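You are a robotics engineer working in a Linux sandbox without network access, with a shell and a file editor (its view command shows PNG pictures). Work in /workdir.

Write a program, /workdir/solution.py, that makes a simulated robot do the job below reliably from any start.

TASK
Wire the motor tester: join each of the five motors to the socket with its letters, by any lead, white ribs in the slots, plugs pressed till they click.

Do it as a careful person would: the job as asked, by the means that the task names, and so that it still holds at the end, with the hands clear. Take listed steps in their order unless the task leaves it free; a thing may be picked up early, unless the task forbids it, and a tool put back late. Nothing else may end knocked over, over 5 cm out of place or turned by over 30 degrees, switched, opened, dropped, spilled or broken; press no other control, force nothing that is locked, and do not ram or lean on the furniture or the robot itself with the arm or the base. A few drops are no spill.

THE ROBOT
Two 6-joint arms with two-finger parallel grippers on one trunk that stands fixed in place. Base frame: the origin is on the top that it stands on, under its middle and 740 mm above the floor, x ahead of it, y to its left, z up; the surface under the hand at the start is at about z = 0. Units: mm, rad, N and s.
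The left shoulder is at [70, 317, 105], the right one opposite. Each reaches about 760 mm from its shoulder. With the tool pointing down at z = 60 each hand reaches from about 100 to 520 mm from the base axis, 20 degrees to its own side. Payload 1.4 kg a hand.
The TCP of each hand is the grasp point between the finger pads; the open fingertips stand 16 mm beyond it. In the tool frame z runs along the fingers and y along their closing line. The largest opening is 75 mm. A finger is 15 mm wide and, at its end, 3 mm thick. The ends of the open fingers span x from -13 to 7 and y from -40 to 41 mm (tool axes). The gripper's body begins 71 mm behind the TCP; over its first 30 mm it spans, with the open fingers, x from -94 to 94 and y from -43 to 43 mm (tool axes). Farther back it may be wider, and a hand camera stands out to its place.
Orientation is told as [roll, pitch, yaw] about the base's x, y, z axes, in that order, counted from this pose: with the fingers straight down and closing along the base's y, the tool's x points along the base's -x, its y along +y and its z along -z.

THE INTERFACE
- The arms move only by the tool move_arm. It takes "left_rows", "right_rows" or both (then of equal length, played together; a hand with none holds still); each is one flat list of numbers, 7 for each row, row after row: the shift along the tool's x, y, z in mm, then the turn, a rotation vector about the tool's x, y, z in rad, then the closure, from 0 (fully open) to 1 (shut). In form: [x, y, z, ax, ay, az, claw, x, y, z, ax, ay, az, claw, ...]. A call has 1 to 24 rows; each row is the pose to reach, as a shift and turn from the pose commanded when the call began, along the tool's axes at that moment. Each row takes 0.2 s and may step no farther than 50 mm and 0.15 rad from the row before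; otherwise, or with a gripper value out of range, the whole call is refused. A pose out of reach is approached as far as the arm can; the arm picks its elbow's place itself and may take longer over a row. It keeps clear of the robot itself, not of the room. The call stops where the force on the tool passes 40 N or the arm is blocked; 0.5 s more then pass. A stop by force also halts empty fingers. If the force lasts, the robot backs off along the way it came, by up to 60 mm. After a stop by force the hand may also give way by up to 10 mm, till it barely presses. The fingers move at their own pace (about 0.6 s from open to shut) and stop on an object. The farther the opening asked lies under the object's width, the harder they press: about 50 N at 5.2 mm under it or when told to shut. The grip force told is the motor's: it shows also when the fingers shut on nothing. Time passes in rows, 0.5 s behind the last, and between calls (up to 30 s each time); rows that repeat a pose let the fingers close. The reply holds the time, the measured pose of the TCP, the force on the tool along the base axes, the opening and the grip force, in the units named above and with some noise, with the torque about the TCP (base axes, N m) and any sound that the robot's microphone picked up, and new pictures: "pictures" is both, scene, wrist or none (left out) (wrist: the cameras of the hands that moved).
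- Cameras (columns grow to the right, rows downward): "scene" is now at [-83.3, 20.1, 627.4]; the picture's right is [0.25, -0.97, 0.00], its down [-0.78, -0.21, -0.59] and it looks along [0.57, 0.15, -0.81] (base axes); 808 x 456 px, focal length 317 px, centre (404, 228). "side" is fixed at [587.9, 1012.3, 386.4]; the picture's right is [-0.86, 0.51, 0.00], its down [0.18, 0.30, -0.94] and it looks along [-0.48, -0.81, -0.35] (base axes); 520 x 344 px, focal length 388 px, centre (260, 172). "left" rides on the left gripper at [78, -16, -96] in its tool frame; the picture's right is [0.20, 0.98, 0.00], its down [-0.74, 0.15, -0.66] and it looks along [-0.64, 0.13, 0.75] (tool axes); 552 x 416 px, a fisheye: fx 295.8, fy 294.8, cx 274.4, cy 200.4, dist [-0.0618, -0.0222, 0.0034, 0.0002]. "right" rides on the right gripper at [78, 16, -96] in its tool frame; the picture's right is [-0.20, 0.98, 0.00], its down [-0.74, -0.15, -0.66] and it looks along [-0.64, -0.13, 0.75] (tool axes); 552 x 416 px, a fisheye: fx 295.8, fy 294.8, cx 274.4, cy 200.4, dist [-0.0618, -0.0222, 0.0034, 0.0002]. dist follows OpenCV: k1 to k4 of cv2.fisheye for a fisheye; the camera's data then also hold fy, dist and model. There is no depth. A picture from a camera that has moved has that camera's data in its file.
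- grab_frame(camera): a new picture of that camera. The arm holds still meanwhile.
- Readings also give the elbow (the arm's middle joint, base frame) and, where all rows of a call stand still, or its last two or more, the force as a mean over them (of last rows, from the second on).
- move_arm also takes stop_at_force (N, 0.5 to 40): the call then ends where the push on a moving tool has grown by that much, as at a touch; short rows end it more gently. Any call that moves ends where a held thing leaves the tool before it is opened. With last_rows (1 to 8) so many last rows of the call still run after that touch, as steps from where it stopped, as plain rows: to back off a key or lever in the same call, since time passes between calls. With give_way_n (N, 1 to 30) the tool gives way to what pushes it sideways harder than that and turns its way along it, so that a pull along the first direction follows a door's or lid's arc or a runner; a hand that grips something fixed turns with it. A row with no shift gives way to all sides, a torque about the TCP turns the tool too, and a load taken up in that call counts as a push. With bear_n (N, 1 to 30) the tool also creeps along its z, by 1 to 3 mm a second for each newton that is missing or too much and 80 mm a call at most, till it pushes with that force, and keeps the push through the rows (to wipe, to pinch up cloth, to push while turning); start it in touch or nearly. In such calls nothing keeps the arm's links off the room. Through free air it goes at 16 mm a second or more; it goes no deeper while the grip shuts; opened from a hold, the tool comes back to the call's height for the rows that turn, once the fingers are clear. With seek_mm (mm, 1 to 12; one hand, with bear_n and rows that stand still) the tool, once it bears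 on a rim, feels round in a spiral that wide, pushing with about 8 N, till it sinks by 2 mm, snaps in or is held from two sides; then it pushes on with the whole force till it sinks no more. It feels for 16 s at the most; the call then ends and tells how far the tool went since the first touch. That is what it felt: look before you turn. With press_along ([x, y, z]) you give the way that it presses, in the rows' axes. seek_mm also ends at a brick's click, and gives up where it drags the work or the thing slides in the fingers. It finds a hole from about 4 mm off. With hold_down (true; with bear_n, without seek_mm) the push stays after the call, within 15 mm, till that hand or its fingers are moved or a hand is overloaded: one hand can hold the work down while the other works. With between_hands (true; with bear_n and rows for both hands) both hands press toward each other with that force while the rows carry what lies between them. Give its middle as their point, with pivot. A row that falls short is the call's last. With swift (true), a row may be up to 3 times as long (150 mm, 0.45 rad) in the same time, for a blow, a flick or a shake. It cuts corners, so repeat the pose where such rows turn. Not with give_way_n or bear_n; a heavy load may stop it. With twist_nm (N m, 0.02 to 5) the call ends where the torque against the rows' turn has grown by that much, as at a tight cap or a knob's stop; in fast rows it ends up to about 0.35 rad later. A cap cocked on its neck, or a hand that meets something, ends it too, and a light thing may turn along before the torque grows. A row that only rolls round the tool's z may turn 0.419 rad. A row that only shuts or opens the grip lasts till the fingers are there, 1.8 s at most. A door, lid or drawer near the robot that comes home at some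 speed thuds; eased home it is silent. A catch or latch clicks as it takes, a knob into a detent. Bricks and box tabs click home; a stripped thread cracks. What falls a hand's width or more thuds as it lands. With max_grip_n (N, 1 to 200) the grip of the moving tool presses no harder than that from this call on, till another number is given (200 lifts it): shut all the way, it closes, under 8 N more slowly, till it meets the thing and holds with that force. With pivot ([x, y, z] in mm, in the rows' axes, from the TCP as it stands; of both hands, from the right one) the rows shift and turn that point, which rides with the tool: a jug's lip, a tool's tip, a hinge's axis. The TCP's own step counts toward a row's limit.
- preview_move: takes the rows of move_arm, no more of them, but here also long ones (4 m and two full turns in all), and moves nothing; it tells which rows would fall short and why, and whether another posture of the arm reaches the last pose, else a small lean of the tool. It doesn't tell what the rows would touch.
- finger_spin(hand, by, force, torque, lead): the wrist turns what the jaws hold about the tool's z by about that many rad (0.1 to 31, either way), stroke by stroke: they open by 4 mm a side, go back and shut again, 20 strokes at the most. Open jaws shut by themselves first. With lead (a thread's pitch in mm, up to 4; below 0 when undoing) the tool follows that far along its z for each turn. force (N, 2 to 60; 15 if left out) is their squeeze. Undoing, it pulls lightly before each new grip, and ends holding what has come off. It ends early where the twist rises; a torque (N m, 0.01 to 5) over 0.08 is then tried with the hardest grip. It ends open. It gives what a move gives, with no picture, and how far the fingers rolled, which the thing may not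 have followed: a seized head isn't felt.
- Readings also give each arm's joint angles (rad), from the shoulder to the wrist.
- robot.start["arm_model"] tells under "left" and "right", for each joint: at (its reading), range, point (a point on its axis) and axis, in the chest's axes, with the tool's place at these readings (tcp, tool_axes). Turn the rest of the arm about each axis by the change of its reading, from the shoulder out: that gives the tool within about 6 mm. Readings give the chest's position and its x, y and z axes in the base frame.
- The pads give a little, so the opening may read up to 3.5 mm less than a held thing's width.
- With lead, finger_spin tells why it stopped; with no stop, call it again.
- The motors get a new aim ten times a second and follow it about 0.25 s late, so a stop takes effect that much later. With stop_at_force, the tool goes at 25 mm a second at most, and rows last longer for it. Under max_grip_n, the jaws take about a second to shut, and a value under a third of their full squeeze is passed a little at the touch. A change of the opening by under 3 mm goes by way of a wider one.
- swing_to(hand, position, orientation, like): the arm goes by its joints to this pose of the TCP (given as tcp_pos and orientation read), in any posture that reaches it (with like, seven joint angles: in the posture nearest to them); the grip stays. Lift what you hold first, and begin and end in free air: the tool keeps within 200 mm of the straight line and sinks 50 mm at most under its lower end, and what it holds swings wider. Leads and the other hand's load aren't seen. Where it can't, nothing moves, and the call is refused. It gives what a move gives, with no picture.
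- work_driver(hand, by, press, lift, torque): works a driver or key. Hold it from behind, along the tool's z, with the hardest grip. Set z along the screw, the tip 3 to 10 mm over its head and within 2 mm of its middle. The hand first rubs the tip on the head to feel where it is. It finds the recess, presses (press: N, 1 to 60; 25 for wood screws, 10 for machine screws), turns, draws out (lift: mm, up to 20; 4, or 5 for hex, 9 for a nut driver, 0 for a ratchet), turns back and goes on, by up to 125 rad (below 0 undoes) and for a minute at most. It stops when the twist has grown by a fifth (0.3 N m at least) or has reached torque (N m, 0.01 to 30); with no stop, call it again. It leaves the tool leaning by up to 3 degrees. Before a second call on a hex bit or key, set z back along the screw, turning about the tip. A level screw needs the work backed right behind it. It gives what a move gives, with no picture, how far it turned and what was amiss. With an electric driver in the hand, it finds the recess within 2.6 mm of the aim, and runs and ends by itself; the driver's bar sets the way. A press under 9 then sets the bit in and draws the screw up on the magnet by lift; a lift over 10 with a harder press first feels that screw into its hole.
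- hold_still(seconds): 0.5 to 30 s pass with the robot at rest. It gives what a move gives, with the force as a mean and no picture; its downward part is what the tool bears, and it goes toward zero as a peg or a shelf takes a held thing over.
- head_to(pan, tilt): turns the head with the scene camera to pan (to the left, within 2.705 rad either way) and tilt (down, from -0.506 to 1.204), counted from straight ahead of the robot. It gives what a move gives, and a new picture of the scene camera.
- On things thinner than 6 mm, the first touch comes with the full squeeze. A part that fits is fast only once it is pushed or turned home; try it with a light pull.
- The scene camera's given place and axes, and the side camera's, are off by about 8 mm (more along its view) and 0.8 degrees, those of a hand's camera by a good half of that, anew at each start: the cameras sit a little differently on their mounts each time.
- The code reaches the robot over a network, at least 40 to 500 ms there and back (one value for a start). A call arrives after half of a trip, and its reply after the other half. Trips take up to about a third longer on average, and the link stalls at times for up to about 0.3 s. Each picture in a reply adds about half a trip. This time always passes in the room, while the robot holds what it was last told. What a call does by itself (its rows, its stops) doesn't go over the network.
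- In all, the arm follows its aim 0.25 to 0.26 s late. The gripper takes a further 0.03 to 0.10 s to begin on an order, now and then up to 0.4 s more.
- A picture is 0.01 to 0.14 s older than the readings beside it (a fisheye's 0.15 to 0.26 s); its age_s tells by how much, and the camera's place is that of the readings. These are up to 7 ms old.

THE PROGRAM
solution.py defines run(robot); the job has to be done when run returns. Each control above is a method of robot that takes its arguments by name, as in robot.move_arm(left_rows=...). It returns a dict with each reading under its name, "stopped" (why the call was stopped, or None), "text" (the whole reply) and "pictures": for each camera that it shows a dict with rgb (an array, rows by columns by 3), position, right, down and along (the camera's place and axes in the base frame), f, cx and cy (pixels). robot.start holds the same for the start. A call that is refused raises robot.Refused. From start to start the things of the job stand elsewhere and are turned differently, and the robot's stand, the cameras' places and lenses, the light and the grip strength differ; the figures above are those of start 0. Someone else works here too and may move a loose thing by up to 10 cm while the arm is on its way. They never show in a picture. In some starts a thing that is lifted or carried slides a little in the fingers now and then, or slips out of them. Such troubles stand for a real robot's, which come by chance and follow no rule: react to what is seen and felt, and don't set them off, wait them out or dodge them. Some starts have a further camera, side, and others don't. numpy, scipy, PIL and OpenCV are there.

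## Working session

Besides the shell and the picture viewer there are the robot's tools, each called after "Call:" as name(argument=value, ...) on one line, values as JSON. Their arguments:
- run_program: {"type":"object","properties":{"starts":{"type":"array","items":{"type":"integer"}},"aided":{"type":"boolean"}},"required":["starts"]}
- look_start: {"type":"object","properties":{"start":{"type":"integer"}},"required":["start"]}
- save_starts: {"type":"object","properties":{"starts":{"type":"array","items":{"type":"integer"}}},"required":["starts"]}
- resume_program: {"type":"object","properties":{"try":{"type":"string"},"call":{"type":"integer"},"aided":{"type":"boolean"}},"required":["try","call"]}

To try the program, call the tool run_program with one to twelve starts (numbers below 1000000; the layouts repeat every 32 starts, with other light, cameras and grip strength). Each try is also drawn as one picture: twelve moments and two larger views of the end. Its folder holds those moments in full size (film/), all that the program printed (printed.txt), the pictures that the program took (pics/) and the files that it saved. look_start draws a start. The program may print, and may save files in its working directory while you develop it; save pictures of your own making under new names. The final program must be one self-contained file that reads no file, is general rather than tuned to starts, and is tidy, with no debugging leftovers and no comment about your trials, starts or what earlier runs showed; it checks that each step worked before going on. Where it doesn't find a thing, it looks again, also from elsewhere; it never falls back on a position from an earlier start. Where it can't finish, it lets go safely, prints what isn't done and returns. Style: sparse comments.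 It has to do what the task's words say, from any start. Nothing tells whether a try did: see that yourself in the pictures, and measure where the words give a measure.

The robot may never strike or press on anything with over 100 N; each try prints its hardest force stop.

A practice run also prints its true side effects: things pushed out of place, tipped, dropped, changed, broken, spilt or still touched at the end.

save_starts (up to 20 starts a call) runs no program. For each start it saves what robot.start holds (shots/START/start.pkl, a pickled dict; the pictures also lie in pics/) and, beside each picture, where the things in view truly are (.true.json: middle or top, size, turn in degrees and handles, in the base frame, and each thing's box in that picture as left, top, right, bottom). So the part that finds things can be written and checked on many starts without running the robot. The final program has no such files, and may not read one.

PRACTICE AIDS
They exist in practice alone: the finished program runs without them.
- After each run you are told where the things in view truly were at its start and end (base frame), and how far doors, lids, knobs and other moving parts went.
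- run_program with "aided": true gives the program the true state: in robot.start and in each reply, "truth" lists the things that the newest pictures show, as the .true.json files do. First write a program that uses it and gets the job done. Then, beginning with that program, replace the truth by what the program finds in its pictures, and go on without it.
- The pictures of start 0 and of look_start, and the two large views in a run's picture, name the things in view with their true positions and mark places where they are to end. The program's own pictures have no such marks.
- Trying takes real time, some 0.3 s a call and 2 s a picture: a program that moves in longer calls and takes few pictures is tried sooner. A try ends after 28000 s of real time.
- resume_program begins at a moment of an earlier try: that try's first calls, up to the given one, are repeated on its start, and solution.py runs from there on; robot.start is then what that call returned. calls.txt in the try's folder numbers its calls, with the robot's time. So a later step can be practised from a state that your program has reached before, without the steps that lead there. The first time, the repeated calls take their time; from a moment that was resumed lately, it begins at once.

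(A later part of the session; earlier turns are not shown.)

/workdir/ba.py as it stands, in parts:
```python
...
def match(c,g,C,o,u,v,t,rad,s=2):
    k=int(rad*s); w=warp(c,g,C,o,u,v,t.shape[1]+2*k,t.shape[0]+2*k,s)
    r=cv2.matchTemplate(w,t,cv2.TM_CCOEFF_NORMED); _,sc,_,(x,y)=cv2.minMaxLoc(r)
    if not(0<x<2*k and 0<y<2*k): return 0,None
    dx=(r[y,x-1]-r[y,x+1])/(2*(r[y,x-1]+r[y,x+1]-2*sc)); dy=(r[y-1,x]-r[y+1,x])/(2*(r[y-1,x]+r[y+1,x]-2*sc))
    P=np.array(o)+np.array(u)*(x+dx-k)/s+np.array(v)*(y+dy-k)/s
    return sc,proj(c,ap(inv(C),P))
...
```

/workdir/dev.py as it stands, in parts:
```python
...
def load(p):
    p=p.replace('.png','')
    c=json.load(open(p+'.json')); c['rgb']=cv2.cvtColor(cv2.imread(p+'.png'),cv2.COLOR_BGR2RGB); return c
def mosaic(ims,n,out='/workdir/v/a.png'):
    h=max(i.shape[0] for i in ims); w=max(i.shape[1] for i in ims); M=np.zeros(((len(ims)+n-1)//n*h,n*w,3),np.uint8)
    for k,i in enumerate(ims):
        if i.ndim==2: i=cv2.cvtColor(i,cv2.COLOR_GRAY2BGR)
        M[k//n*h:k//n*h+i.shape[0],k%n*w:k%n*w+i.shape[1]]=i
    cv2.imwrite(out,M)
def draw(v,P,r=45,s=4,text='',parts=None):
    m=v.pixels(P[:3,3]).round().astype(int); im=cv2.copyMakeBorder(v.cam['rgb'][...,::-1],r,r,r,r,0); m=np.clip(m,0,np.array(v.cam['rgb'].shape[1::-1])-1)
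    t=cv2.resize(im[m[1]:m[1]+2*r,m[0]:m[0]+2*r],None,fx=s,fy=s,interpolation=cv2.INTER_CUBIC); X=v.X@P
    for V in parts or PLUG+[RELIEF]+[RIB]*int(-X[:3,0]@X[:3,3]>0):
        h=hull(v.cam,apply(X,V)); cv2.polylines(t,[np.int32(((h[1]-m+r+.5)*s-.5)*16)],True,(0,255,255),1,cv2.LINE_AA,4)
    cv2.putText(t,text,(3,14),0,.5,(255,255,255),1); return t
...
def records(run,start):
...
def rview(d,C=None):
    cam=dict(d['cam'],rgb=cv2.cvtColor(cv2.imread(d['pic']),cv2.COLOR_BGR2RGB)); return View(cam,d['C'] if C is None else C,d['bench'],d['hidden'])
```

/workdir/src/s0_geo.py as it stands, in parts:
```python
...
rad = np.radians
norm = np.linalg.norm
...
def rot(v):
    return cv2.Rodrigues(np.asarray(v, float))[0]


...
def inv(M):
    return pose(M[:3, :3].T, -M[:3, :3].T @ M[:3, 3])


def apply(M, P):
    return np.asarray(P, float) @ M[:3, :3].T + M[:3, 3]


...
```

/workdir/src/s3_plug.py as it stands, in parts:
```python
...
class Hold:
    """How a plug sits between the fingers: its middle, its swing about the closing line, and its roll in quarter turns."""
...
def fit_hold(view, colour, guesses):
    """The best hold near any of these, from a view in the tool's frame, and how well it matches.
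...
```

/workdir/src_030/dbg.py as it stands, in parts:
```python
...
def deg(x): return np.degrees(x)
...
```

```bash
cd /workdir; cat src/s5_plan.py; grep -n "class Hold" -A75 src/s3_plug.py
```

```text
# ---------------------------------------------------------------- planning
SOCKET_AXES = axes(np.array([-1.0, 0, 0]), -UP)
WALLS = {side: (np.array([63, side * 161.3, 46]), np.array([0, -side, 0.0])) for side in (1, -1)}
LEDGE = 9.5
FINGERTIP = np.array([6.5, 0, 16])
LEAD_REACH = 270.0
SWINGS = rad(np.arange(-110, 101, 5))
Grasp = namedtuple('Grasp', 'cost tool hold skew')


def fingertips(width):
    """Points on the fingers' last 18 mm."""
    return np.array([[x, side * (width / 2 + y), z] for side in (-1, 1)
                     for z, back, thick in ((16, -4.6, 2.8), (7, -13, 4.4), (-2, -21, 5.9))
                     for x in np.linspace(6.5, back, 3) for y in (0, thick)])


def hand(width):
    """Points on the rest of the hand and its camera."""
    heel = [(-30, -10, 9), (-36, -17, 11), (-43, -25, 14), (-50, -30, 16), (-56, -35, 18), (-66, -39, 20), (-75, -43, 21), (-94, -49, 24)]
    front = [(x, z, thick) for x in (6.5, -15) for z, thick in ((-11, 9), (-21, 13), (-33, 17), (-49, 24))]
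    fingers = [[x, side * (width / 2 + y), z] for side in (-1, 1) for x, z, thick in heel + front for y in (0, thick / 2, thick)]
    palm = [[x, y, -71] for x in np.linspace(-94, 8, 8) for y in np.linspace(-43, 43, 7)]
    body = [[x, y, z] for x in (-94, -43, 8) for y in (-43, 0, 43) for z in (-90, -115, -150, -190)]
    camera = [[x, y, z] for x in (40, 72, 96) for y in (-29, -5) for z in (-94, -120)]
    return np.array(fingers + palm + body + camera, float)


def seated_pose(socket, depth=10.0):
    return pose(SOCKET_AXES, SOCKETS[socket] + (16 - depth) * UP)


class Planner:
    def __init__(self, arm, seated):
        self.arm, self.seated, self.tried = arm, seated, []

    def clearance(self, P, more=()):
        """Least distance of these points from the tester, the seated plugs, the arm's foot and the mast."""
        plugs = [[SOCKETS[s] - (6.3, 8, 0), SOCKETS[s] + (6.3, 8, 22)] for s in self.seated]
        plugs += [[SOCKETS[s] - (8, 8, -22), SOCKETS[s] + (8, 8, 38)] for s in self.seated]
        solids = np.array([*SOLIDS, *plugs, *more])
        d = np.maximum(solids[:, 0] - P[:, None], P[:, None] - solids[:, 1])
        gaps = [(norm(np.maximum(d, 0), axis=-1) + np.minimum(d.max(-1), 0)).min(), P[:, 2].min()]
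        mast = self.arm.calibration.base[:3, 3]
        for centre, radius, top in ((self.arm.foot, 45, 130), (mast, 54, 55), (mast, 34, 600)):
            gaps.append(np.maximum(norm(P[:, :2] - centre[:2], axis=1) - radius, P[:, 2] - top).min())
        return min(gaps)

    def crowding(self, G, width):
        """0 where the hand has ample room, over 1 where it would touch something."""
        P = apply(G, hand(width))
        sign = np.minimum(P[:, 0] - 140 - 0.55 * P[:, 2], 310 - np.abs(P[:, 1])).max()
        return max(0, 1.1 - self.clearance(P) / 12) + np.clip(sign / 60, 0, 0.5)

    def tangle(self, G):
        """0..1: how deep the hand reaches in among the leads that are plugged in."""
        P, depth = apply(G, hand(16)), 0.0
        for colour in set(self.seated.values()):
            ends = [SOCKETS[s][:2] for s, c in self.seated.items() if c == colour]
            gap = norm(P[:, None, :2] - np.linspace(ends[0], ends[-1], 8), axis=-1).min(1)
            depth = max(depth, (np.clip((45 - gap) / 30, 0, 1) * np.clip((185 - P[:, 2]) / 60, 0, 1)).max())
        return depth

    def swings(self, socket, roll):
        """The swings at which a plug held with this roll can be pressed into the socket."""
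        good = []
        for swing in rad(np.arange(-24, 25, 4)):
            hold = Hold.by_tail(swing, roll, 8)
            poses = [seated_pose(socket, d) @ inv(hold.pose) for d in (-15, 10, 28)]
            if all(self.arm.reaches(G) for G in poses) and self.crowding(poses[1], 24) < 0.8:
                good.append(swing)
        return good

    def pivot(self, hold, goal, side):
        """Tool poses that turn the plug against the end motor's side, and the hold to expect; None if there are none.

        The tool rises with the nose on the wall till the fingertips touch that too, and leans over till the swing is right.
        """
        point, inward = WALLS[side]

        def touching(lean):
            R = leaning(inward, lean)
            return pose(R, point + 5 * np.tan(min(lean, 0)) * inward - R @ FINGERTIP)

        def needed_lean(swing):
            x, _, z = hold.swung(swing).tamped().tip - FINGERTIP
            return np.arctan2(-x, z)
        goal = next((s for s in goal + rad(np.arange(0, 40, 2)) if self.arm.reaches(touching(needed_lean(s)), 0.05)), None)
        if goal is None or goal > hold.swing:
            return None
        last = needed_lean(goal)
        first = min(np.clip(rad(56) - hold.swing, rad(-16), rad(10)), last)
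        stop = touching(first)
        reach = max(0, (apply(stop, hold.tip) - point) @ inward)
        rise = min(2 + reach * np.tan(np.clip(hold.swing + first - rad(8), 0, 1.4)), apply(stop, hold.tip)[2] - 17, 30)
        arc = [shifted(stop, (u - 1) * rise * UP + (u ** 2.2 - 1) * reach * inward) for u in (0, 0.35, 0.7, 1)]
        return arc, [touching(lean) for lean in np.linspace(first, last, int((last - first) / 0.2) + 2)[1:]], hold.swung(goal).tamped()

    def grasp_pose(self, P, swing, roll, skew):
        """(tool pose, hold, cost) for a plug with the pose P, or None. The fingers turn the plug by the skew as they shut."""
        closing = P[:3, :3] @ rot([0, 0, -roll * np.pi / 2])[:, 1]
        turn = min(rad([0, 4, -4, 8, -8]), key=lambda t: max(0.15, abs((rot(P[:3, 2] * t) @ closing)[2])) + 0.2 * abs(t))
        G = P @ pose(rot([0, 0, turn])) @ inv(Hold.by_tail(swing, roll).pose)
        if -G[2, 2] < np.cos(rad(45)):
            return None
        middle, G = apply(inv(G), P[:3, 3]), pose(rot(skew * UP) @ G[:3, :3], G[:3, 3])
        tips = apply(G, np.r_[fingertips(24), fingertips(16)])
        for lift in np.arange(max(0, 0.2 - tips[:, 2].min()), 9, 0.5):
            if self.clearance(tips - lift * G[:3, 2]) > 0.1:
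                return shifted(G, -lift * G[:3, 2]), Hold(middle + [0, 0, lift], swing, roll), max(0, lift - 4) / 3
        return None

    def grasp(self, P, roll, swings, turned_from=None):
        """The best way to take the plug with one of these swings, or None. At a small swing the palm would push on its lead."""
        found, best = [], None
        for swing, skew in itertools.product(swings, rad([0, 10, -10, 20, -20] if self.seated else [0])):
            option = self.grasp_pose(P, swing, roll, skew)
            if option:
                G, hold, cost = option
                steep = max(0, np.arccos(-G[2, 2]) - rad(20))
                awkward = min(2 * max(0, rad(65) - abs(swing)), 1.2) + 0.8 * max(0, abs(swing) - rad(65))
                failed = sum(np.exp(-norm(untwist(inv(F) @ G) / np.repeat([25, 0.3], 3))) for F in self.tried)
                cost += awkward + 1.5 * steep + 0.4 * (roll % 2) + 6 * skew ** 2 + failed
                turn = 0 if turned_from is None else norm(rotvec(turned_from[:3, :3].T @ G[:3, :3]))
                found.append(Grasp(cost + 1.5 * turn, G, hold, skew))
        for option in sorted(found, key=lambda g: g.cost):
            if best and option.cost > best.cost:
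                break
            G = option.tool
            crowding = self.crowding(G, 26)
            cost = option.cost + crowding + 3 * max(0, crowding - 0.7) + self.tangle(G)
            if crowding < 1 and not (best and cost > best.cost):
                slack = min(self.arm.slack(G) - 0.03, self.arm.slack(shifted(G, 30 * way_out(G))))
                cost += 10 * max(0, 0.06 - slack)
                if slack > 0 and not (best and cost > best.cost):
                    best = option._replace(cost=cost)
        return best

    def choose(self, P, socket):
        """The best grasp, or None. One from which the plug can't be plugged in costs 5 more."""
        options = []
        for roll in range(4):
            upright = self.swings(socket, roll)
            least = min(upright, default=np.inf)
            for swings, extra in ((SWINGS[SWINGS > least], 0.1 * max(0, 5 - len(upright))), (SWINGS[SWINGS <= least], 5)):
                grasp = self.grasp(P, roll, swings)
                options += [grasp._replace(cost=grasp.cost + extra)] if grasp else []
        return min(options, key=lambda g: g.cost, default=None)

    def lookout(self, p, towards):
        """A tool pose from which the camera sees the point p aslant, from the side `towards` as nearly as may be."""
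        mount, points = self.arm.calibration.mount, np.r_[fingertips(70), hand(70)]

        def plain_cost(G):
            sight, (x, y, z) = apply(G, mount[:3, 3]) - p, apply(inv(G @ mount), p)
            aside, high = abs(np.arctan2(x, z)), -np.arctan2(y, z)
            off = 0.1 * aside + max(0, aside - 0.5) + max(0, high - 0.48) + max(0, 0.05 + min(aside, 0.2) - high)
            return norm(sight) / 80 + 5 * off - 3 * unit(sight) @ towards
        poses = [pose(leaning(h, 0), p + height * UP + back * h + side * np.cross(UP, h))
                 for h in map(heading, rad(np.arange(0, 360, 15))) for side in (0, -70, 70)
                 for height, back in ((70, 40), (100, 50), (70, 0), (100, 10), (100, -20), (130, -20))]
        least, best = np.inf, None
        for G in sorted(poses, key=plain_cost):
            if plain_cost(G) > least:
                break
            G = self.arm.eased(G)
            if self.arm.reaches(G, 0.02) and self.clearance(apply(G, points)) > 20:
                line = p + np.linspace(0.08, 0.6, 14)[:, None] * (apply(G, mount[:3, 3]) - p)
                cost = plain_cost(G) + max(0, 2 - self.clearance(line) / 3) + 2 * self.tangle(G) + 2 * self.crowding(G, 70)
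                if cost < least:
                    least, best = cost, G
        return best

    def resting_place(self, hold, anchor, avoid):
        """A tool pose that lays the held plug down across the line to the arm's foot, where it can be taken from either side."""
        here, side, options = self.arm.tool, np.sign(hold.swing) or 1, []
        lean = side * np.clip(np.pi / 2 - abs(hold.swing), rad(-20), rad(22))
        for x in range(-160, 101, 20):
            for y in range(-320, 321, 20):
                p = np.array([x, y, 0.0])
                span = 200 if anchor is None else norm((p - anchor)[:2])
                if span > LEAD_REACH or abs(y) < 205 and x > -140 and abs(x) > 10:
                    continue
                inward = np.arctan2(*(self.arm.foot - p)[1::-1])
                for turn in rad([-103, 103]):
                    h = heading(inward + turn)
                    natural = here[:3, 0] * side if anchor is None else unit((p - anchor) * [1, 1, 0])
                    near = min([norm((p - o)[:2]) for o in avoid] + [60])
                    cost = (norm((p - here[:3, 3])[:2]) / 200 - side * h @ natural + max(0, 190 - span) / 60
                            + (60 - near) / 15 + 0.7 * (abs(y) < 205) + 1.0 * (abs(y) < 205 and x > -140))
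                    options.append((cost, p, h))
        for _, p, h in sorted(options, key=lambda o: o[0])[:150]:
            R = leaning(h, lean)
            G = pose(R, p - R @ hold.middle)
            P = apply(G, np.r_[fingertips(24), apply(hold.pose, np.concatenate(PLUG))])
            G = shifted(G, UP * (0.5 - (P[:, 2] - support(P)).min()))
            if G[2, 3] < 55 and self.arm.reaches(G) and self.crowding(G, 26) < 0.3:
                return G
        return None


def way_out(G):
    """The steepest way up from a grasp along which neither finger meets the plug."""
    return unit(UP - G[2, 1] * G[:3, 1])


def fits(swing, swings):
    return min(abs(swing - s) for s in swings) < rad(5)


def middle_swing(swings):
    """The swing nearest to straight that leaves some room to both sides."""
    low, high = min(swings) + rad(6), max(swings) - rad(6)
    return np.clip(rad(2), low, high) if low < high else (low + high) / 2

225:class Hold:
226-    """How a plug sits between the fingers: its middle, its swing about the closing line, and its roll in quarter turns."""
227-    HINGES = np.array([[2.5, 0.0, -15.3], [4.2, 0.0, -15.3]] * 2)
228-    SLIDE = np.array([2.0, 0.0, -2.5])
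229-
230-    def __init__(self, middle, swing, roll):
231-        self.middle, self.swing, self.roll = np.array(middle, float), swing, roll
232-        self.pose = pose(rot([0, swing, 0]) @ rot([0, 0, roll * np.pi / 2]), middle)
233-        self.nose = apply(self.pose, [0, 0, 16])
234-        self.tip = self.middle + rot([0, swing, 0]) @ [(5.7, 6.9, 4.1, 6.9)[roll], 0, 16]
235-        self.width = 12.6 if roll % 2 else 16.1
236-
237-    @classmethod
238-    def by_tail(cls, swing, roll, depth=4.0):
239-        """The hold from which the plug turns upright into the middle of the pads."""
240-        side = np.clip(swing / rad(30), -1, 1)
241-        return cls([2 * max(side, 0) - 1, 0, depth] - rot([0, swing, 0]) @ (cls.HINGES[roll] * [side, 0, 1]), swing, roll)
242-
243-    def nearby(self, slides=(0, -4, 4), swings=(0,)):
244-        """Holds into which this one may have slipped."""
245-        return [Hold(self.swung(self.swing + s).middle + [d, 0, 0], self.swing + s, self.roll) for d in slides for s in swings]
246-
247-    def at_range(self, eye, distance):
248-        """The hold that looks like this one from the eye, with the nose at this distance."""
249-        return Hold(self.middle - self.nose + eye + distance * unit(self.nose - eye), self.swing, self.roll)
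250-
251-    def swung(self, swing):
252-        """The hold after a push on the nose: the plug turns about its tail, and slides a little."""
253-        turn = swing - self.swing
254-        hinge = self.middle + rot([0, self.swing, 0]) @ self.HINGES[self.roll]
255-        return Hold(hinge + rot([0, turn, 0]) @ (self.middle - hinge) + min(turn, 0) * self.SLIDE, swing, self.roll)
256-
257-    def tamped(self):
258-        """The hold after the upright plug is pushed up into the middle of the pads."""
259-        return Hold(self.middle + max(0, self.middle[2] - 20) * np.array([0.15, 0, -1]), self.swing, self.roll)
260-
261-
262-def fit_hold(view, colour, guesses):
263-    """The best hold near any of these, from a view in the tool's frame, and how well it matches.
264-
265-    A plug that lies across the line of sight hardly shows its swing, so there the guess counts for more.
266-    """
267-    fits = []
268-    for g in guesses:
269-        stiffness = [0.05, 1.5, 2.0, 80 if g.swing > rad(35) else 8, 10, 10]
270-
271-        def place(x):
272-            R = rot([0, g.swing + x[3], 0]) @ rot([x[4], 0, 0]) @ rot([0, 0, g.roll * np.pi / 2 + x[5]])
273-            return pose(R, (g.middle - 12 * g.pose[:3, 2]) * [1, 0, 1] + x[:3] + 12 * R[:, 2])
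274-        x, match = fit_plug([view], colour, place, np.zeros(6), lambda x: x * stiffness)
275-        swing = g.swing + x[3]
276-        fits.append((Hold(apply(place(x), [0, 0, 16]) - rot([0, swing, 0]) @ [0, 0, 16], swing, g.roll), match))
277-    return max(fits, key=lambda f: f[1] - 0.12 * abs(f[0].swing - guesses[0].swing))
278-
279-
```

```bash
cd /workdir; cat > lgx.py <<'E'
import sys,re
run,st,t0,t1=sys.argv[1],sys.argv[2],float(sys.argv[3]),float(sys.argv[4])
on=False
for l in open(f'runs/{run}_start{st}/log.txt'):
    m=re.match(r'== .* t ([\d.]+) call',l)
    if m: on=t0-1<=float(m.group(1))<=t1+1
    if on and not re.match(r'\s+(go|creep|fix) ',l):
        l=re.sub(r'\s+',' ',l).replace('[ ','[').replace(' ]',']').replace('. ',' ').replace('.]',']').strip()
        print(l[:170],end=' ' if l.startswith('held') and 0 else '\n')
E
python3 lgx.py 035 30 81 81 | grep -v "^snap" ; grep -n "snap" runs/035_start30/log.txt | head -0; python3 lgx.py 035 30 81 81 | grep "^snap" | tr '\n' ' '; cat full.py
```

```text
== ('blue', ('motor', 3), ('box', 1), 1) [('motor', 0)] t 81.7 call 31
plug [-5.3 271.3 10.2] nose [-0.7 0.7 0.1] rib [0.6 0.8 -0.1] 0.86 [0.0] <[-5 271 9] y175 t83> <[55 140 69] y-90 t2>
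plug [-4.6 271.3 8.5] nose [-0.8 0.6 -0.1] rib [0.6 0.8 0.1] 0.8 [np.float32(0.5), np.float64(0.1)] <[-5 271 9] y175 t83> <[55 140 69] y-90 t2>
plug [-5.1 270.2 8.5] nose [-0.8 0.7 -0] rib [-0.7 -0.8 0] 0.74 [0.0, 0.0, 0.0] <[-5 271 9] y175 t83> <[55 140 69] y-90 t2>
grasp 1.04 100 3 True
near [-2.1 270.3 8] [-0.8 0.6 0] [-0.6 -0.8 -0] 0.9 gap -0.8 <[-5 271 9] y175 t83> <[55 140 69] y-90 t2>
near [-2.3 270.8 8.5] [-0.8 0.6 0] [-0.6 -0.8 -0] 0.88 gap -0.1 <[-5 271 9] y175 t83> <[55 140 69] y-90 t2>
down [-1.5 0.4 0.5] [16.8 0 6.7] 100 axis [0.1 -0.1 -1] [-3.8, -3.9, 3.0] <[-5 271 9] y175 t83> <[55 140 69] y-90 t2>
skew 0
held [17.2 -0.7 7.4] 100 3 0.87 w 12.6 4.5 <[-7 267 43] y158 t83> <[55 140 69] y-90 t2> T[19 -1 7]
pivot 0 [63 192.4 33.2] [0 -1 0] goal 2 [-24 16] expect [-4.8 -0.7 20] 2
first 4.15 [-3.7 2.1 0.9] <[60 172 38] y-89 t22> <[55 140 69] y-90 t2> T[2 -1 26]
wall 0 [-2.7 6.3 1.6] [-0.5 -2.3 0.2] <[60 174 35] y-89 t35> <[55 140 69] y-90 t2>
tamp [-1.2 7.7 3.3] T[-1 1 26]
tamp [-0.8 7.9 2.7] T[-0 0 25]
tamp [-1.5 7.4 0.5] T[-0 1 23]
held [2.7 1.3 19.3] 20 3 0.87 w 12.0 7.8 <[44 252 51] y-91 t39> <[55 140 69] y-90 t2> T[1 -2 24]
held [3 0.1 19.3] 21 3 0.91 w 11.7 29.4 <[-55 48 65] y91 t14> <[55 140 69] y-90 t2> T[2 1 23]
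held [2.7 0.5 19.8] 22 3 0.92 w 11.7 30.4 <[-48 47 58] y91 t14> <[55 140 69] y-90 t2> T[1 -0 23]
felt 5.1 lag [1.9 1.6 8.8] nose [2.4 -2.6 -0.6] mid [8.1 -4.4 15.3] <[-48 47 58] y91 t14> <[55 140 69] y-90 t2>
held [0.2 0.6 24.2] 26 3 0.92 w 11.7 29.9 <[-56 49 62] y91 t14> <[55 140 69] y-90 t2> T[2 0 23]
miss [-0.1 -0.8 2.7] None
light 3.3 [0.7, 0.7, 5.3]
pressed False [-3.1 -1.7 -9.5] [1.3, 0.5, 22.8] <[-56 48 54] y91 t14> <[55 140 69] y-90 t2>
held [-0.3 1.8 24.9] 26 3 0.91 w 11.7 29.9 <[-56 46 54] y89 t14> <[55 140 69] y-90 t2> T[2 1 24]
held [-0.2 1.3 24.7] 27 3 0.91 w 11.7 30.0 <[-54 47 57] y90 t14> <[55 140 69] y-90 t2> T[0 -1 23]
!! the plug has turned in the fingers
lay [-113.9 213.2 39.8] [-0.7 0.6 0.4]
snap 10 snap 11 snap 12 snap 13 snap 14 snap 15 snap 16 snap 17 snap 18 snap 19 snap 20 snap 21 from dev import *
# full.py RUN start:snap ... -> v/a.png (whole wrist pictures)
ims=[]
for a in sys.argv[2:]:
    s,n=a.split(':'); d=records(sys.argv[1],int(s))[int(n)]; im=cv2.imread(d['pic']); im=(255*(im/255.)**.75).astype(np.uint8); cv2.putText(im,a,(4,16),0,.6,(0,0,255),2); ims.append(im)
mosaic(ims,3 if len(ims)>4 else 2)
```

```bash
cd /workdir; python3 lgx.py 035 22 300 300 | grep -v "^snap"; python3 lgx.py 035 15 157 157 | grep -v "^snap"; sed -n 1,224p src/s3_plug.py
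```

```text
== ('yellow', ('motor', 2), ('box', 4), -1) [('motor', 4)] t 300.6 call 101
plug [-0.6 -313.5 8.7] nose [-0.6 -0.8 0] rib [-0.8 0.6 -0] 0.84 [0.0] <[0 -313 9] y49 t82> <[55 -140 69] y-90 t2>
plug [0.2 -313.3 9.6] nose [-0.6 -0.8 -0.2] rib [0.7 -0.5 -0.5] 0.85 [0.0, 0.0] <[0 -313 9] y49 t82> <[55 -140 69] y-90 t2>
plug [0.4 -312.3 9.2] nose [-0.6 -0.8 -0.2] rib [0.8 -0.6 -0.1] 0.81 [np.float64(0.32), 0.0, 0.0] <[0 -313 9] y49 t82> <[55 -140 69] y-90 t2>
grasp 0.47 70 3 True
near [-1.6 -312.8 10.1] [-0.6 -0.8 -0.2] [0.8 -0.6 -0.2] 0.85 gap -0.0 <[0 -313 9] y49 t82> <[55 -140 69] y-90 t2>
near [-2.1 -313.1 11] [-0.6 -0.7 -0.2] [0.8 -0.6 -0.2] 0.9 gap -0.1 <[0 -313 9] y49 t82> <[55 -140 69] y-90 t2>
down [-0.3 -0.4 -1.3] [13.9 0 13.2] 70 axis [-0.2 -0 -1] [3.6, -2.6, 1.9] <[0 -313 9] y50 t82> <[55 -140 69] y-90 t2>
skew 0
held [12.1 1.8 11.8] 70 3 0.88 w 12.2 9.0 <[0 -312 43] y102 t84> <[55 -140 69] y-90 t2> T[13 -1 13]
pivot 0 [63 -187.4 36.2] [0 1 0] goal 2 [-24 24] expect [-6.7 1.8 20] 2
first 7.3 [-5.1 1.1 -9.3] <[57 -175 32] y-91 t37> <[55 -140 69] y-90 t2> T[-6 -0 24]
wall 0 [-3.9 2.4 -2.8] [1 0.4 0.1] <[58 -176 31] y-92 t43> <[55 -140 69] y-90 t2>
tamp [-3.2 0.5 -1.1] T[-12 -1 20]
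held [-6.4 0.4 19.8] 2 3 0.68 w 12.2 4.9 <[47 -264 46] y-85 t47> <[55 -140 69] y-90 t2> T[-9 0 21]
held [-6.6 2.4 19.7] 3 3 0.78 w 11.2 50.6 <[-55 -106 75] y-91 t35> <[55 -140 70] y-90 t2> T[-10 -0 20]
held [-6.4 1.3 20.2] 10 3 0.8 w 11.2 50.3 <[-51 -103 58] y-91 t33> <[55 -140 70] y-90 t2> T[-9 -0 20]
felt -0.1 lag [-0.2 -0.6 6.2] nose [-0.6 1.2 -0.6] mid [5.1 -0.7 15.3] <[-51 -103 58] y-91 t33> <[55 -140 70] y-90 t2>
held [-8.5 1.6 21.6] 8 3 0.8 w 11.2 49.8 <[-57 -102 61] y-91 t27> <[55 -140 70] y-90 t2> T[-10 -0 20]
miss [-0.1 -0 2.4] None
light 2.3 [0.1, 0.0, 5.8]
pressed False [-2.4 1.5 -8] [-0.1, -0.9, 25.2] <[-56 -103 56] y-91 t28> <[55 -140 70] y-90 t2>
held [-7.6 1.3 20.2] 7 3 0.79 w 11.2 50.0 <[-57 -101 73] y-91 t28> <[55 -140 70] y-90 t2> T[-9 -1 21]
held [-7.5 1.6 20.6] 7 3 0.8 w 11.2 50.6 <[-48 -105 58] y-91 t30> <[55 -140 70] y-90 t2> T[-10 -0 20]
felt 0.7 lag [1.8 -2.4 5.2] nose [3.2 -2.6 -0.6] mid [8.8 -2.6 15.4] <[-48 -105 58] y-91 t30> <[55 -140 70] y-90 t2>
held [-7.9 1.1 21.4] 8 3 0.8 w 11.2 50.1 <[-56 -103 61] y-91 t30> <[55 -140 70] y-90 t2> T[-9 0 20]
miss [0.1 -1 2.2] None
light 2.8 [0.8, -0.1, 6.4]
pressed False [-2.8 0.8 -8.6] [-0.5, -0.2, 27.2] <[-56 -103 56] y-91 t28> <[55 -140 70] y-90 t2>
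held [-9.8 0.9 19.6] 27 3 0.89 w 11.2 49.7 <[-58 -102 75] y-91 t29> <[55 -140 70] y-90 t2> T[-10 -1 19]
held [-11.1 1.1 21.7] 37 3 0.87 w 11.2 50.1 <[-49 -98 58] y-91 t13> <[55 -140 70] y-90 t2> T[-10 1 20]
!! the plug has turned in the fingers
lay [-121.4 -222.9 42.7] [-0.8 -0.5 0.4]
== ('blue', ('motor', 3), ('box', 1), 1) [('motor', 0)] t 157.1 call 63
plug [-57.5 245.5 11] nose [-0.9 0.4 -0.2] rib [0.4 0.9 -0.2] 0.83 [0.0] <[-56 245 8] y154 t86> <[55 140 69] y-90 t1>
plug [-56.6 244.7 7.7] nose [-0.9 0.4 -0.1] rib [0.4 0.9 0.1] 0.81 [np.float32(0.5), np.float64(0.31)] <[-56 245 8] y154 t86> <[55 140 69] y-90 t1>
grasp 1.04 95 1 True
near [-56.2 245.3 8.8] [-0.9 0.4 0] [0.4 0.9 0.1] 0.9 gap -0.2 <[-56 245 8] y154 t86> <[55 140 69] y-90 t1>
near [-56.6 245.4 10.4] [-0.9 0.4 0.2] [0.4 0.9 0.1] 0.92 gap -0.3 <[-56 245 8] y154 t86> <[55 140 69] y-90 t1>
down [-0.2 -0.5 0.4] [16.8 0 6.6] 100 axis [0.1 0.1 -1] [0.4, 0.0, 5.1] <[-56 245 8] y154 t86> <[55 140 69] y-90 t1>
skew 0
held [16.1 -0.1 7] 100 1 0.91 w 11.8 18.4 <[-55 244 45] y-138 t88> <[55 140 69] y-90 t1> T[16 0 9]
pivot 0 [63 191.4 33.2] [0 -1 0] goal 2 [-24 20] expect [-6 -0.1 20] 2
first 10.799999999999999 [-3.3 -0.5 -8.4] <[60 175 29] y-86 t27> <[55 140 69] y-90 t1> T[-4 -1 28]
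wall 0 [-2.6 -3 -3.2] [-1.5 0.1 -0.1] <[60 174 26] y-89 t32> <[55 140 69] y-90 t1>
tamp [-2.8 -1.3 -4] T[-12 -1 17]
held [-8.9 1.3 20.7] 5 1 0.72 w 12.2 5.4 <[44 263 47] y-90 t55> <[55 140 69] y-90 t1> T[-10 -2 20]
held [-8.4 1.8 20.6] 6 1 0.83 w 11.5 29.1 <[-53 48 76] y-89 t38> <[55 140 69] y-90 t1> T[-9 0 19]
held [-8.5 1.7 20.9] 6 1 0.81 w 11.5 29.2 <[-47 49 57] y-90 t37> <[55 140 69] y-90 t1> T[-8 -0 19]
felt -2.7 lag [0.2 -1 3] nose [0.8 -2.4 -0.6] mid [6.6 -2.4 15.4] <[-47 49 57] y-90 t37> <[55 140 69] y-90 t1>
held [-7.3 1.5 19.5] 5 1 0.82 w 11.5 29.1 <[-54 53 60] y-90 t37> <[55 140 69] y-90 t1> T[-9 0 19]
miss [0 1.2 2.2] None
light 4.1 [0.9, -0.4, 5.1]
pressed False [-2.8 3.8 -10] [-1.2, 0.8, 23.4] <[-54 54 52] y-89 t39> <[55 140 69] y-90 t1>
held [-6.6 1.7 18.7] 6 1 0.83 w 11.5 29.1 <[-51 54 77] y-89 t39> <[55 140 69] y-90 t1> T[-9 0 19]
held [-7.6 1.6 19.7] 7 1 0.83 w 11.5 29.1 <[-48 52 57] y-88 t39> <[55 140 69] y-90 t1> T[-9 0 19]
felt -0.7 lag [-0 0.5 4.6] nose [0.1 0 -0.6] mid [6 0.1 15.4] <[-48 52 57] y-88 t39> <[55 140 69] y-90 t1>
held [-5.8 1.4 18.5] 19 1 0.85 w 11.5 28.8 <[-54 53 60] y-88 t38> <[55 140 69] y-90 t1> T[-9 0 19]
miss [-0.6 -1.8 0.3] None
held [-10.6 0.6 20.3] 26 1 0.9 w 11.5 28.9 <[-54 50 64] y-88 t26> <[55 140 69] y-90 t1> T[-8 -0 18]
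miss [0.2 0.7 4.8] None
light 3.8 [0.9, -0.7, 5.0]
pressed False [-2.1 2.2 -8.1] [0.4, 1.7, 24.1] <[-54 51 54] y-89 t24> <[55 140 69] y-90 t1>
held [-10.6 1.6 20.4] 30 3 0.89 w 11.5 28.9 <[-57 53 74] y92 t21> <[55 140 69] y-90 t1> T[-9 -0 19]
held [-11.1 1.7 20.9] 34 3 0.91 w 11.5 29.0 <[-48 53 58] y92 t21> <[55 140 69] y-90 t1> T[-8 0 19]
!! the plug has turned in the fingers
lay [-123.4 240.2 40.2] [-0.7 0.6 0.4]
# ---------------------------------------------------------------- plugs and fingers
PLUG = [block((-6.3, 6.3), (-8.05, 8.05), (-16, 6), 1.25), block((-4.1, 4.1), (-6.9, 6.9), (6, 16), 0.4),
        block((0, 5.7), (-1.6, 1.6), (6, 16))]
RELIEF = block((-3.2, 3.2), (-3.2, 3.2), (-26, -16), 1.75)
RIB = np.array([[6.35, y, z] for y in (-1.83, 1.83) for z in (-14.75, 5.2)])

def finger(width, side, sections=((16, -4.6, 2.76), (-2, -20.8, 5.9))):
    return np.array([[x, side * (width / 2 + y), z] for z, back, thick in sections for x in (6.55, back) for y in (0.1, thick)])

def finger_hulls(cam, X, width, sides=(-1, 1)):
    return [hull(cam, apply(X, finger(width, side, sections))) for side in sides
            for sections in (((16, -4.6, 2.76), (-2, -20.8, 5.9)), ((-2, -20.8, 5.9), (-55, -55, 26)))]

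def fit_fingers(cam, rgb, X, width, bench):
    """Pose of the tool in the camera's frame from the outlines of the fingertips, and the share of them found."""
    image = rgb.astype(np.float32)
    dark = np.clip((0.5 - image[..., 0] / bench[0]) / 0.15 + 0.5, 0, 1).astype(np.float32)
    def edge_points(X, side):
        P, N = outline(cam, X, [finger(width, side)], step=1.5)
        return P[P[:, 2] > -1.9], N[P[:, 2] > -1.9]
    shifts = np.stack(np.meshgrid(np.arange(-28, 29.0), np.arange(-28, 29.0)), -1).reshape(-1, 1, 2)
    tips, seen = np.array([[6.5, side * (width / 2 + 1), 14] for side in (-1, 1)]), []
    for side, tip in zip((-1, 1), tips):
        P, N = edge_points(X, side)
        U = project(cam, apply(X, P))
        score = (sample(dark, U - 1.5 * N + shifts) - sample(dark, U + 2 * N + shifts)).mean(1)
        seen.append(project(cam, apply(X, tip)) + shifts[score.argmax(), 0])
    place = lambda x: pose(rot(x[3:]), np.zeros(3)) @ X @ pose(p=x[:3])
    prior = lambda x: x * [0.05, 0.05, 0.05, 60, 60, 60]
    x = gauss_newton(lambda x: np.r_[(project(cam, apply(place(x), tips)) - seen).ravel(), prior(x) * 3], np.zeros(6), 0, 1)[0]
    for reach in (4, 2, 2):
        P, N = (np.concatenate(v) for v in zip(*[edge_points(place(x), side) for side in (-1, 1)]))
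        U = project(cam, apply(place(x), P))
        at, strength = find_edges(image, dark, U, N, reach)
        k = strength > 0.5
        E = (U + at[:, None] * N)[k]
        x, r, _ = gauss_newton(lambda x: np.r_[((project(cam, apply(place(x), P[k])) - E) * N[k]).sum(1), prior(x)], x, k.sum(), 0.5)
    return place(x), (np.abs(r[:-6]) < 0.6).sum() / len(P)


class View:
    """A picture with the pose of its camera and the outlines of what hides part of it."""

    def __init__(self, cam, C, bench, hidden=()):
        self.cam, self.C, self.X, self.bench, self.hidden = cam, C, inv(C), bench, hidden
        self.image, self.likes = cam['rgb'].astype(np.float32), {}

    def like(self, colour):
        if colour not in self.likes:
            self.likes[colour] = likeness(self.image, colour, self.bench).astype(np.float32)
        return self.likes[colour]

    def pixels(self, P):
        return project(self.cam, apply(self.X, P))

    def shows(self, p):
        """Whether the point is well within the picture and not behind a finger."""
        u = self.pixels(p)
        return norm(u - [self.cam['cx'], self.cam['cy']]) < 260 and 20 < u[1] < 290 and all(outside(h, u) > 10 for h in self.hidden)

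    def patches(self, colour):
        """Where patches of this colour and of about a plug's size are, if they lie on something; the likeliest first."""
        mask = cv2.morphologyEx(np.uint8(self.like(colour) > 0.5), cv2.MORPH_OPEN, np.ones((3, 3), np.uint8))
        mask = cv2.morphologyEx(mask, cv2.MORPH_CLOSE, np.ones((9, 9), np.uint8))
        _, _, stats, centres = cv2.connectedComponentsWithStats(mask)
        found = []
        for area, centre in zip(stats[1:, cv2.CC_STAT_AREA], centres[1:]):
            eye, d = self.C[:3, 3], self.C[:3, :3] @ ray(self.cam, centre)
            if area < 25 or d[2] > -0.3:
                continue
            line = eye + np.arange(60.0, 700, 2)[:, None] * d
            p = line[np.argmax(line[:, 2] < support(line) + 8)]
            size = area * (norm(p - eye) / self.cam['f']) ** 2
            if 80 < size < 1500:
                found.append((abs(np.log(size / 480)), p))
        return [p for _, p in sorted(found, key=lambda f: f[0])]

    def plug_edges(self, colour, P, reach):
        """Points on the outlines of the plug, its rib and its lead's root; their normals, their pixels, and whether they grow."""
        X, like, found = self.X @ P, self.like(colour), []
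        facing = -X[:3, :3].T @ unit(X[:3, 3])
        marks = [([RIB], min(reach, 3))] * int(facing[0] > 0.3) + [([RELIEF], reach)] * int(facing[2] < -0.25)
        body = hull(self.cam, apply(X, PLUG[0]))
        for parts, span in [(PLUG, reach)] + marks:
            points, N = outline(self.cam, X, parts, self.hidden, 2.0 if parts[0] is not RELIEF else 1.0)
            if len(points):
                U, whole = project(self.cam, apply(X, points)), parts is PLUG
                at, strength = find_edges(self.image, like if whole else 1 - like, U, N, span)
                keep = (strength > 0.35) & (whole | (outside(body, U + N) < 0))
                found.append(np.c_[points, N, U + at[:, None] * N, np.full(len(at), whole)][keep])
        return np.concatenate(found + [np.zeros((0, 8))])

    def plug_match(self, colour, P):
        """0..1: how well the picture shows a plug of this colour with the pose P."""
        X, S = self.X @ P, 3
        U = project(self.cam, apply(X, np.concatenate(PLUG + [RELIEF])))
        low, high = np.maximum(U.min(0) - 6, 0).astype(int), np.minimum(U.max(0) + 7, self.image.shape[1::-1]).astype(int)
        if (high - low).min() < 8:
            return 0.0

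        def mask(outlines):
            m = np.zeros(((high - low) * S)[::-1], np.uint8)
            for U in outlines:
                cv2.fillConvexPoly(m, np.int32(((U - low + 0.5) * S - 0.5) * 16), 255, shift=4)
            return cv2.resize(m, tuple(high - low), interpolation=cv2.INTER_AREA) / 255.0
        body, rib, relief = (mask(hull(self.cam, apply(X, V))[1] for V in parts) for parts in (PLUG, [RIB], [RELIEF]))
        rib *= -X[:3, 0] @ apply(X, RIB[0]) > 0
        if X[:3, 2] @ apply(X, [0, 0, -16]) > 0:
            body *= 1 - relief
        relief *= 1 - body
        shown = 1 - mask(h[1] for h in self.hidden)
        box = slice(low[1], high[1]), slice(low[0], high[0])
        like, want = self.like(colour)[box] * shown, body * (1 - rib) * shown
        near = cv2.dilate(np.uint8(body > 0.5), np.ones((9, 9), np.uint8))
        light = self.image[box].max(-1) / self.bench[0]
        cable = (light < 0.4) & (like < 0.5)
        weight = (near + 2 * cv2.dilate(rib, np.ones((3, 3)))) * np.minimum(np.clip(light / 0.08 - 1, 0.2, 1), 1 - 0.5 * cable)
        overlap = (np.minimum(like, want) * weight).sum() / ((np.maximum(like, want) * weight).sum() + 20)
        return overlap * (0.85 + 0.15 * (((light < 0.42) * relief * shown).sum() + 2) / ((relief * shown).sum() + 4))

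    def rib_evidence(self, colour, P):
        """Above 0 if the white rib shows where the pose P has it, below 0 if it should and doesn't."""
        X = self.X @ P
        facing = -X[:3, 0] @ unit(apply(X, [6.3, 0, -5]))
        U = project(self.cam, apply(X, [[[6.3, y, z] for z in np.linspace(-13, 3, 9)] for y in (0, -4.6, 4.6)]))
        shown = np.all([outside(h, U[0]) > 1 for h in self.hidden] + [np.ones(9, bool)], 0)
        if facing < 0.15 or shown.sum() < 4:
            return 0.0
        I = sample(self.image, U)[:, shown]
        pale = I.min(-1) / (I.max(-1) + 4)
        brighter = I[0].min(-1) > I[1:].min((0, 2)) + 4
        return min(1, (facing - 0.15) / 0.25) * (np.mean(np.clip((pale[0] - pale[1:].min(0)) / 0.25, 0, 1) * brighter) - 0.5)


def fit_plug(views, colour, place, x, prior, reaches=(6, 3, 2, 2)):
    """Fit x so that a plug with the pose place(x) lies on its edges in the views. Gives x and how well it matches.

    The first view counts as exact; the others may be off by a pixel or two.
    """
    n = len(x)
    x = np.r_[x, np.zeros(2 * len(views) - 1)]

    def poses(x):
        P = place(x[:n])
        return [P] + [shifted(P, v.C[:3, :2] @ d) for v, d in zip(views[1:], x[n + 1:].reshape(-1, 2))]
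    for reach in reaches:
        edges = [v.plug_edges(colour, P, reach) for v, P in zip(views, poses(x))]
        count = sum(len(e) for e in edges)
        if count < 10:
            return x[:n], 0.0

        def residual(x):
            gaps = [((v.pixels(apply(P, e[:, :3])) - e[:, 5:7]) * e[:, 3:5]).sum(1) + x[n] * e[:, 7]
                    for v, P, e in zip(views, poses(x), edges)]
            return np.concatenate(gaps + [prior(x[:n]), x[n:n + 1] * 3, x[n + 1:] * 1.5])
        x = gauss_newton(residual, x, count, 0.25 * reach, 2)[0]
    return x[:n], np.mean([v.plug_match(colour, P) + 0.15 * v.rib_evidence(colour, P) for v, P in zip(views, poses(x))])


SKIN = np.concatenate([V[:8] + t * (V[8:] - V[:8]) for V in PLUG[:2] for t in (0, 0.33, 0.67, 1)])


def height_over_support(P):
    points = apply(P, SKIN)
    return (points[:, 2] - support(points, 2)).min()


def slid(view, P, height):
    """The pose P moved along the line of sight to this height."""
    d = P[:3, 3] - view.C[:3, 3]
    return shifted(P, d * (height - P[2, 3]) / d[2])


def refit_plug(views, colour, P, stiffness=(0.02, 0.02, 0.02, 2, 2, 2), contact=0.6, reaches=(6, 3, 2, 2), afloat=0.0):
    """The best pose near P. Pictures tell distance poorly, so the plug is drawn toward what it would lie on."""
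    floor = support(apply(P, SKIN), 2) + afloat

    def prior(x):
        gap = (apply(P @ twist(x), SKIN)[:, 2] - floor).min()
        return np.r_[x * stiffness, contact * 8 * np.tanh(gap / 8) if gap > 0 else contact * gap]
    x, match = fit_plug(views, colour, lambda x: P @ twist(x), np.zeros(6), prior, reaches)
    P = P @ twist(x)
    return P, match - 0.4 * max(0, P[2, 2] - 0.25)


def rolled(P, angle):
    return P @ pose(rot([0, 0, angle]))


def guess_plug(view, colour, p):
    """A few poses, with different axes, that suit the patch at p."""
    guesses = [pose(rot([0, 0, yaw]) @ rot([0, dip, 0]) @ axes(UP, [1, 0, 0]) @ rot([0, 0, roll]), p)
               for yaw in rad(np.arange(0, 360, 20)) for dip in rad([0, 30, 60]) for roll in rad([0, 90])]
    guesses = [slid(view, P, P[2, 3] - np.clip(height_over_support(P), -14, 9)) for P in guesses]
    guesses.sort(key=lambda P: -view.plug_match(colour, P))
    guesses = guesses[:6] + [P @ pose(rot([np.pi, 0, 0])) for P in guesses[:2]]
    fits = sorted((refit_plug([view], colour, P, reaches=(6, 3, 2)) for P in guesses), key=lambda f: -f[1])
    return distinct_axes(fits)


def distinct_axes(fits):
    kept = []
    for P, match in fits:
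        if match > fits[0][1] - 0.12 and all(P[:3, 2] @ Q[:3, 2] < np.cos(rad(18)) for Q in kept):
            kept.append(P)
    return kept[:3]


def identify_plug(views, colour, guesses):
    """Poses near these, with any roll, and how well each matches the views; the best first."""
    fits = [refit_plug(views, colour, P, reaches=(7, 4, 2)) for P in guesses] if len(views) > 1 else [(P, 0) for P in guesses]
    fits = sorted(fits, key=lambda f: -f[1])[:2]
    fits = [refit_plug(views, colour, rolled(P, roll), reaches=(4, 2, 2))
            for k, (P, _) in enumerate(fits) for roll in rad(np.arange(0, 360, 90 if k else 45))]
    return sorted(fits, key=lambda f: -f[1])


def plain_to_see(views, colour, fits):
    """Whether the best of these fits has its rib in sight and no rival."""
    P, match = fits[0]
    rival = max([m for Q, m in fits if norm(rotvec(P[:3, :3].T @ Q[:3, :3])) > rad(40)], default=0)
    return match > max(0.7, rival + 0.04) and max(v.rib_evidence(colour, P) for v in views) > 0.2
```

```bash
cd /workdir; cat > t61.py <<'E'
from dev import *
# held snaps with near-upright plugs: current estimate vs. wider search about the nose
def about_nose(h,s): return Hold(h.nose-rot([0,s,0])@[0,0,16],s,h.roll)
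def hold_of(P,roll):
    s=np.arctan2(P[0,2],P[2,2]); return Hold(P[:3,3],s,roll)
def roll_of(P):
    s=np.arctan2(P[0,2],P[2,2]); R=rot([0,-s,0])@P[:3,:3]; return int(round(np.arctan2(R[1,0],R[0,0])/(np.pi/2)))%4
data=[]
for run,st in [('035',k) for k in (2,10,0,6,14,3,5,22,15,28,30)]:
    for d in records(run,st):
        if not d['text'].startswith('held') or not d['truth']: continue
        h=hold_of(d['P'],roll_of(d['P']))
        if h.swing>rad(50): continue
        tool=d['tool']; c,yaw,tilt=min(d['truth'],key=lambda t:norm(t[0]-tool[:3,3]))
        # true swing: axis in the plane of the tool's x and z with that tilt
        ss=rad(np.arange(-30,70,.5)); tl=np.array([deg(np.arccos(-(tool[:3,:3]@[np.sin(s),0,np.cos(s)])[2])) for s in ss])
        e=np.abs(tl-tilt); cand=[ss[i] for i in range(1,len(ss)-1) if e[i]<=e[i-1] and e[i]<=e[i+1]] or [ss[e.argmin()]]
        data.append((run,st,d,h,cand,apply(inv(tool),c)))
pickle.dump(data,open('held035.pkl','wb'))
if __name__=='__main__':
  for run,st,d,h,cand,c in data:
    t=min(cand,key=lambda s:abs(s-h.swing))
    if abs(t-h.swing)>rad(9): print(st,d['n'],d['text'],'r',h.roll,'est',round(deg(h.swing)),h.middle,'true',np.round(deg(np.array(cand))),c.round())
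  print(len(data))
E
python3 t61.py
```

```text
2 48 held 0.88 r 3 est 18 [-3.  -0.3 20.3] true [-18.  27.] [-3. -1. 26.]
5 16 held 0.78 r 1 est 5 [-6.7  1.1 20. ] true [27.] [-9. -2. 21.]
5 17 held 0.93 r 1 est 17 [-8.3  0.5 19.5] true [-18.  28.] [-8.  0. 19.]
22 48 held 0.68 r 3 est 2 [-6.4  0.4 19.8] true [36.] [-9.  0. 21.]
22 49 held 0.78 r 3 est 3 [-6.6  2.4 19.7] true [37.] [-10.  -0.  20.]
22 50 held 0.80 r 3 est 10 [-6.4  1.3 20.2] true [-30.  36.] [-9. -0. 20.]
22 51 held 0.80 r 3 est 8 [-8.5  1.6 21.6] true [-17.  37.] [-10.  -0.  20.]
22 52 held 0.79 r 3 est 7 [-7.6  1.3 20.2] true [-20.  36.] [-9. -1. 21.]
22 53 held 0.80 r 3 est 7 [-7.5  1.6 20.6] true [-23.  37.] [-10.  -0.  20.]
22 54 held 0.80 r 3 est 8 [-7.9  1.1 21.4] true [-23.  37.] [-9.  0. 20.]
22 55 held 0.89 r 3 est 27 [-9.8  0.9 19.6] true [-21.  37.] [-10.  -1.  19.]
15 28 held 0.72 r 1 est 5 [-8.9  1.3 20.7] true [40.] [-10.  -2.  20.]
15 29 held 0.83 r 1 est 6 [-8.4  1.8 20.6] true [42.] [-9.  0. 19.]
15 30 held 0.81 r 1 est 6 [-8.5  1.7 20.9] true [42.] [-8. -0. 19.]
15 31 held 0.82 r 1 est 5 [-7.3  1.5 19.5] true [43.] [-9.  0. 19.]
15 32 held 0.83 r 1 est 6 [-6.6  1.7 18.7] true [45.] [-9.  0. 19.]
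15 33 held 0.83 r 1 est 7 [-7.6  1.6 19.7] true [46.] [-9.  0. 19.]
15 34 held 0.85 r 1 est 19 [-5.8  1.4 18.5] true [45.] [-9.  0. 19.]
15 35 held 0.90 r 1 est 26 [-10.6   0.6  20.3] true [-7. 44.] [-8. -0. 18.]
15 36 held 0.89 r 3 est 30 [-10.6   1.6  20.4] true [ 2. 44.] [-9. -0. 19.]
15 37 held 0.91 r 3 est 34 [-11.1   1.7  20.9] true [ 3. 45.] [-8.  0. 19.]
30 16 held 0.87 r 3 est 20 [ 2.7  1.3 19.3] true [30.] [ 1. -2. 24.]
299
```

```bash
cd /workdir; cat > t62.py <<'E'
from dev import *
data=pickle.load(open('held035.pkl','rb'))
def about_nose(h,s): return Hold(h.nose-rot([0,s,0])@[0,0,16],s,h.roll)
ims=[]
for run,st,d,h,cand,c in data:
    if (st,d['n']) in [(22,48),(22,50),(15,28),(15,30),(5,16),(5,17),(2,48),(30,16),(3,16),(10,16)]:
        v=rview(d); out=[]
        for s in (0,15,30,45):
            hh,m=fit_hold(v,d['colour'],[about_nose(h,rad(s))]); out.append((round(deg(hh.swing)),round(m,2)))
            if s==30: h2=hh
        print(st,d['n'],np.round(deg(np.array(cand))),out,h2.middle,c.round())
        a=draw(v,h.pose,r=42,s=3,text=f'{st}:{d["n"]}'); b=draw(v,h2.pose,r=42,s=3,text=f'{deg(h2.swing):.0f}')
        ims+=[(255*(a/255.)**.75).astype(np.uint8),(255*(b/255.)**.75).astype(np.uint8)]
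mosaic(ims,4)
E
python3 t62.py
```

```text
2 48 [-18.  27.] [(-6, np.float64(0.67)), (17, np.float64(0.88)), (20, np.float64(0.89)), (45, np.float64(0.86))] [-4.4 -0.1 22.7] [-3. -1. 26.]
10 16 [22.] [(2, np.float64(0.77)), (15, np.float64(0.89)), (17, np.float64(0.9)), (45, np.float64(0.87))] [-7.9  0.6 23.2] [-7. -1. 23.]
5 16 [27.] [(-2, np.float64(0.7)), (21, np.float64(0.91)), (24, np.float64(0.91)), (45, np.float64(0.9))] [-10.8   0.9  22.7] [-9. -2. 21.]
5 17 [-18.  28.] [(-2, np.float64(0.81)), (17, np.float64(0.93)), (20, np.float64(0.94)), (45, np.float64(0.92))] [-9.9  0.7 21.9] [-8.  0. 19.]
22 48 [36.] [(2, np.float64(0.68)), (5, np.float64(0.68)), (36, np.float64(0.82)), (45, np.float64(0.81))] [-10.5   0.5  21.2] [-9.  0. 21.]
22 50 [-30.  36.] [(4, np.float64(0.77)), (11, np.float64(0.8)), (37, np.float64(0.88)), (45, np.float64(0.89))] [-10.6   0.5  21.3] [-9. -0. 20.]
15 28 [40.] [(4, np.float64(0.71)), (6, np.float64(0.73)), (45, np.float64(0.91)), (45, np.float64(0.87))] [-11.3   0.9  21. ] [-10.  -2.  20.]
15 30 [42.] [(5, np.float64(0.81)), (8, np.float64(0.81)), (44, np.float64(0.93)), (45, np.float64(0.9))] [-11.    0.7  21.3] [-8. -0. 19.]
30 16 [30.] [(-2, np.float64(0.66)), (21, np.float64(0.87)), (23, np.float64(0.88)), (45, np.float64(0.86))] [ 1.8  1.3 21.2] [ 1. -2. 24.]
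```

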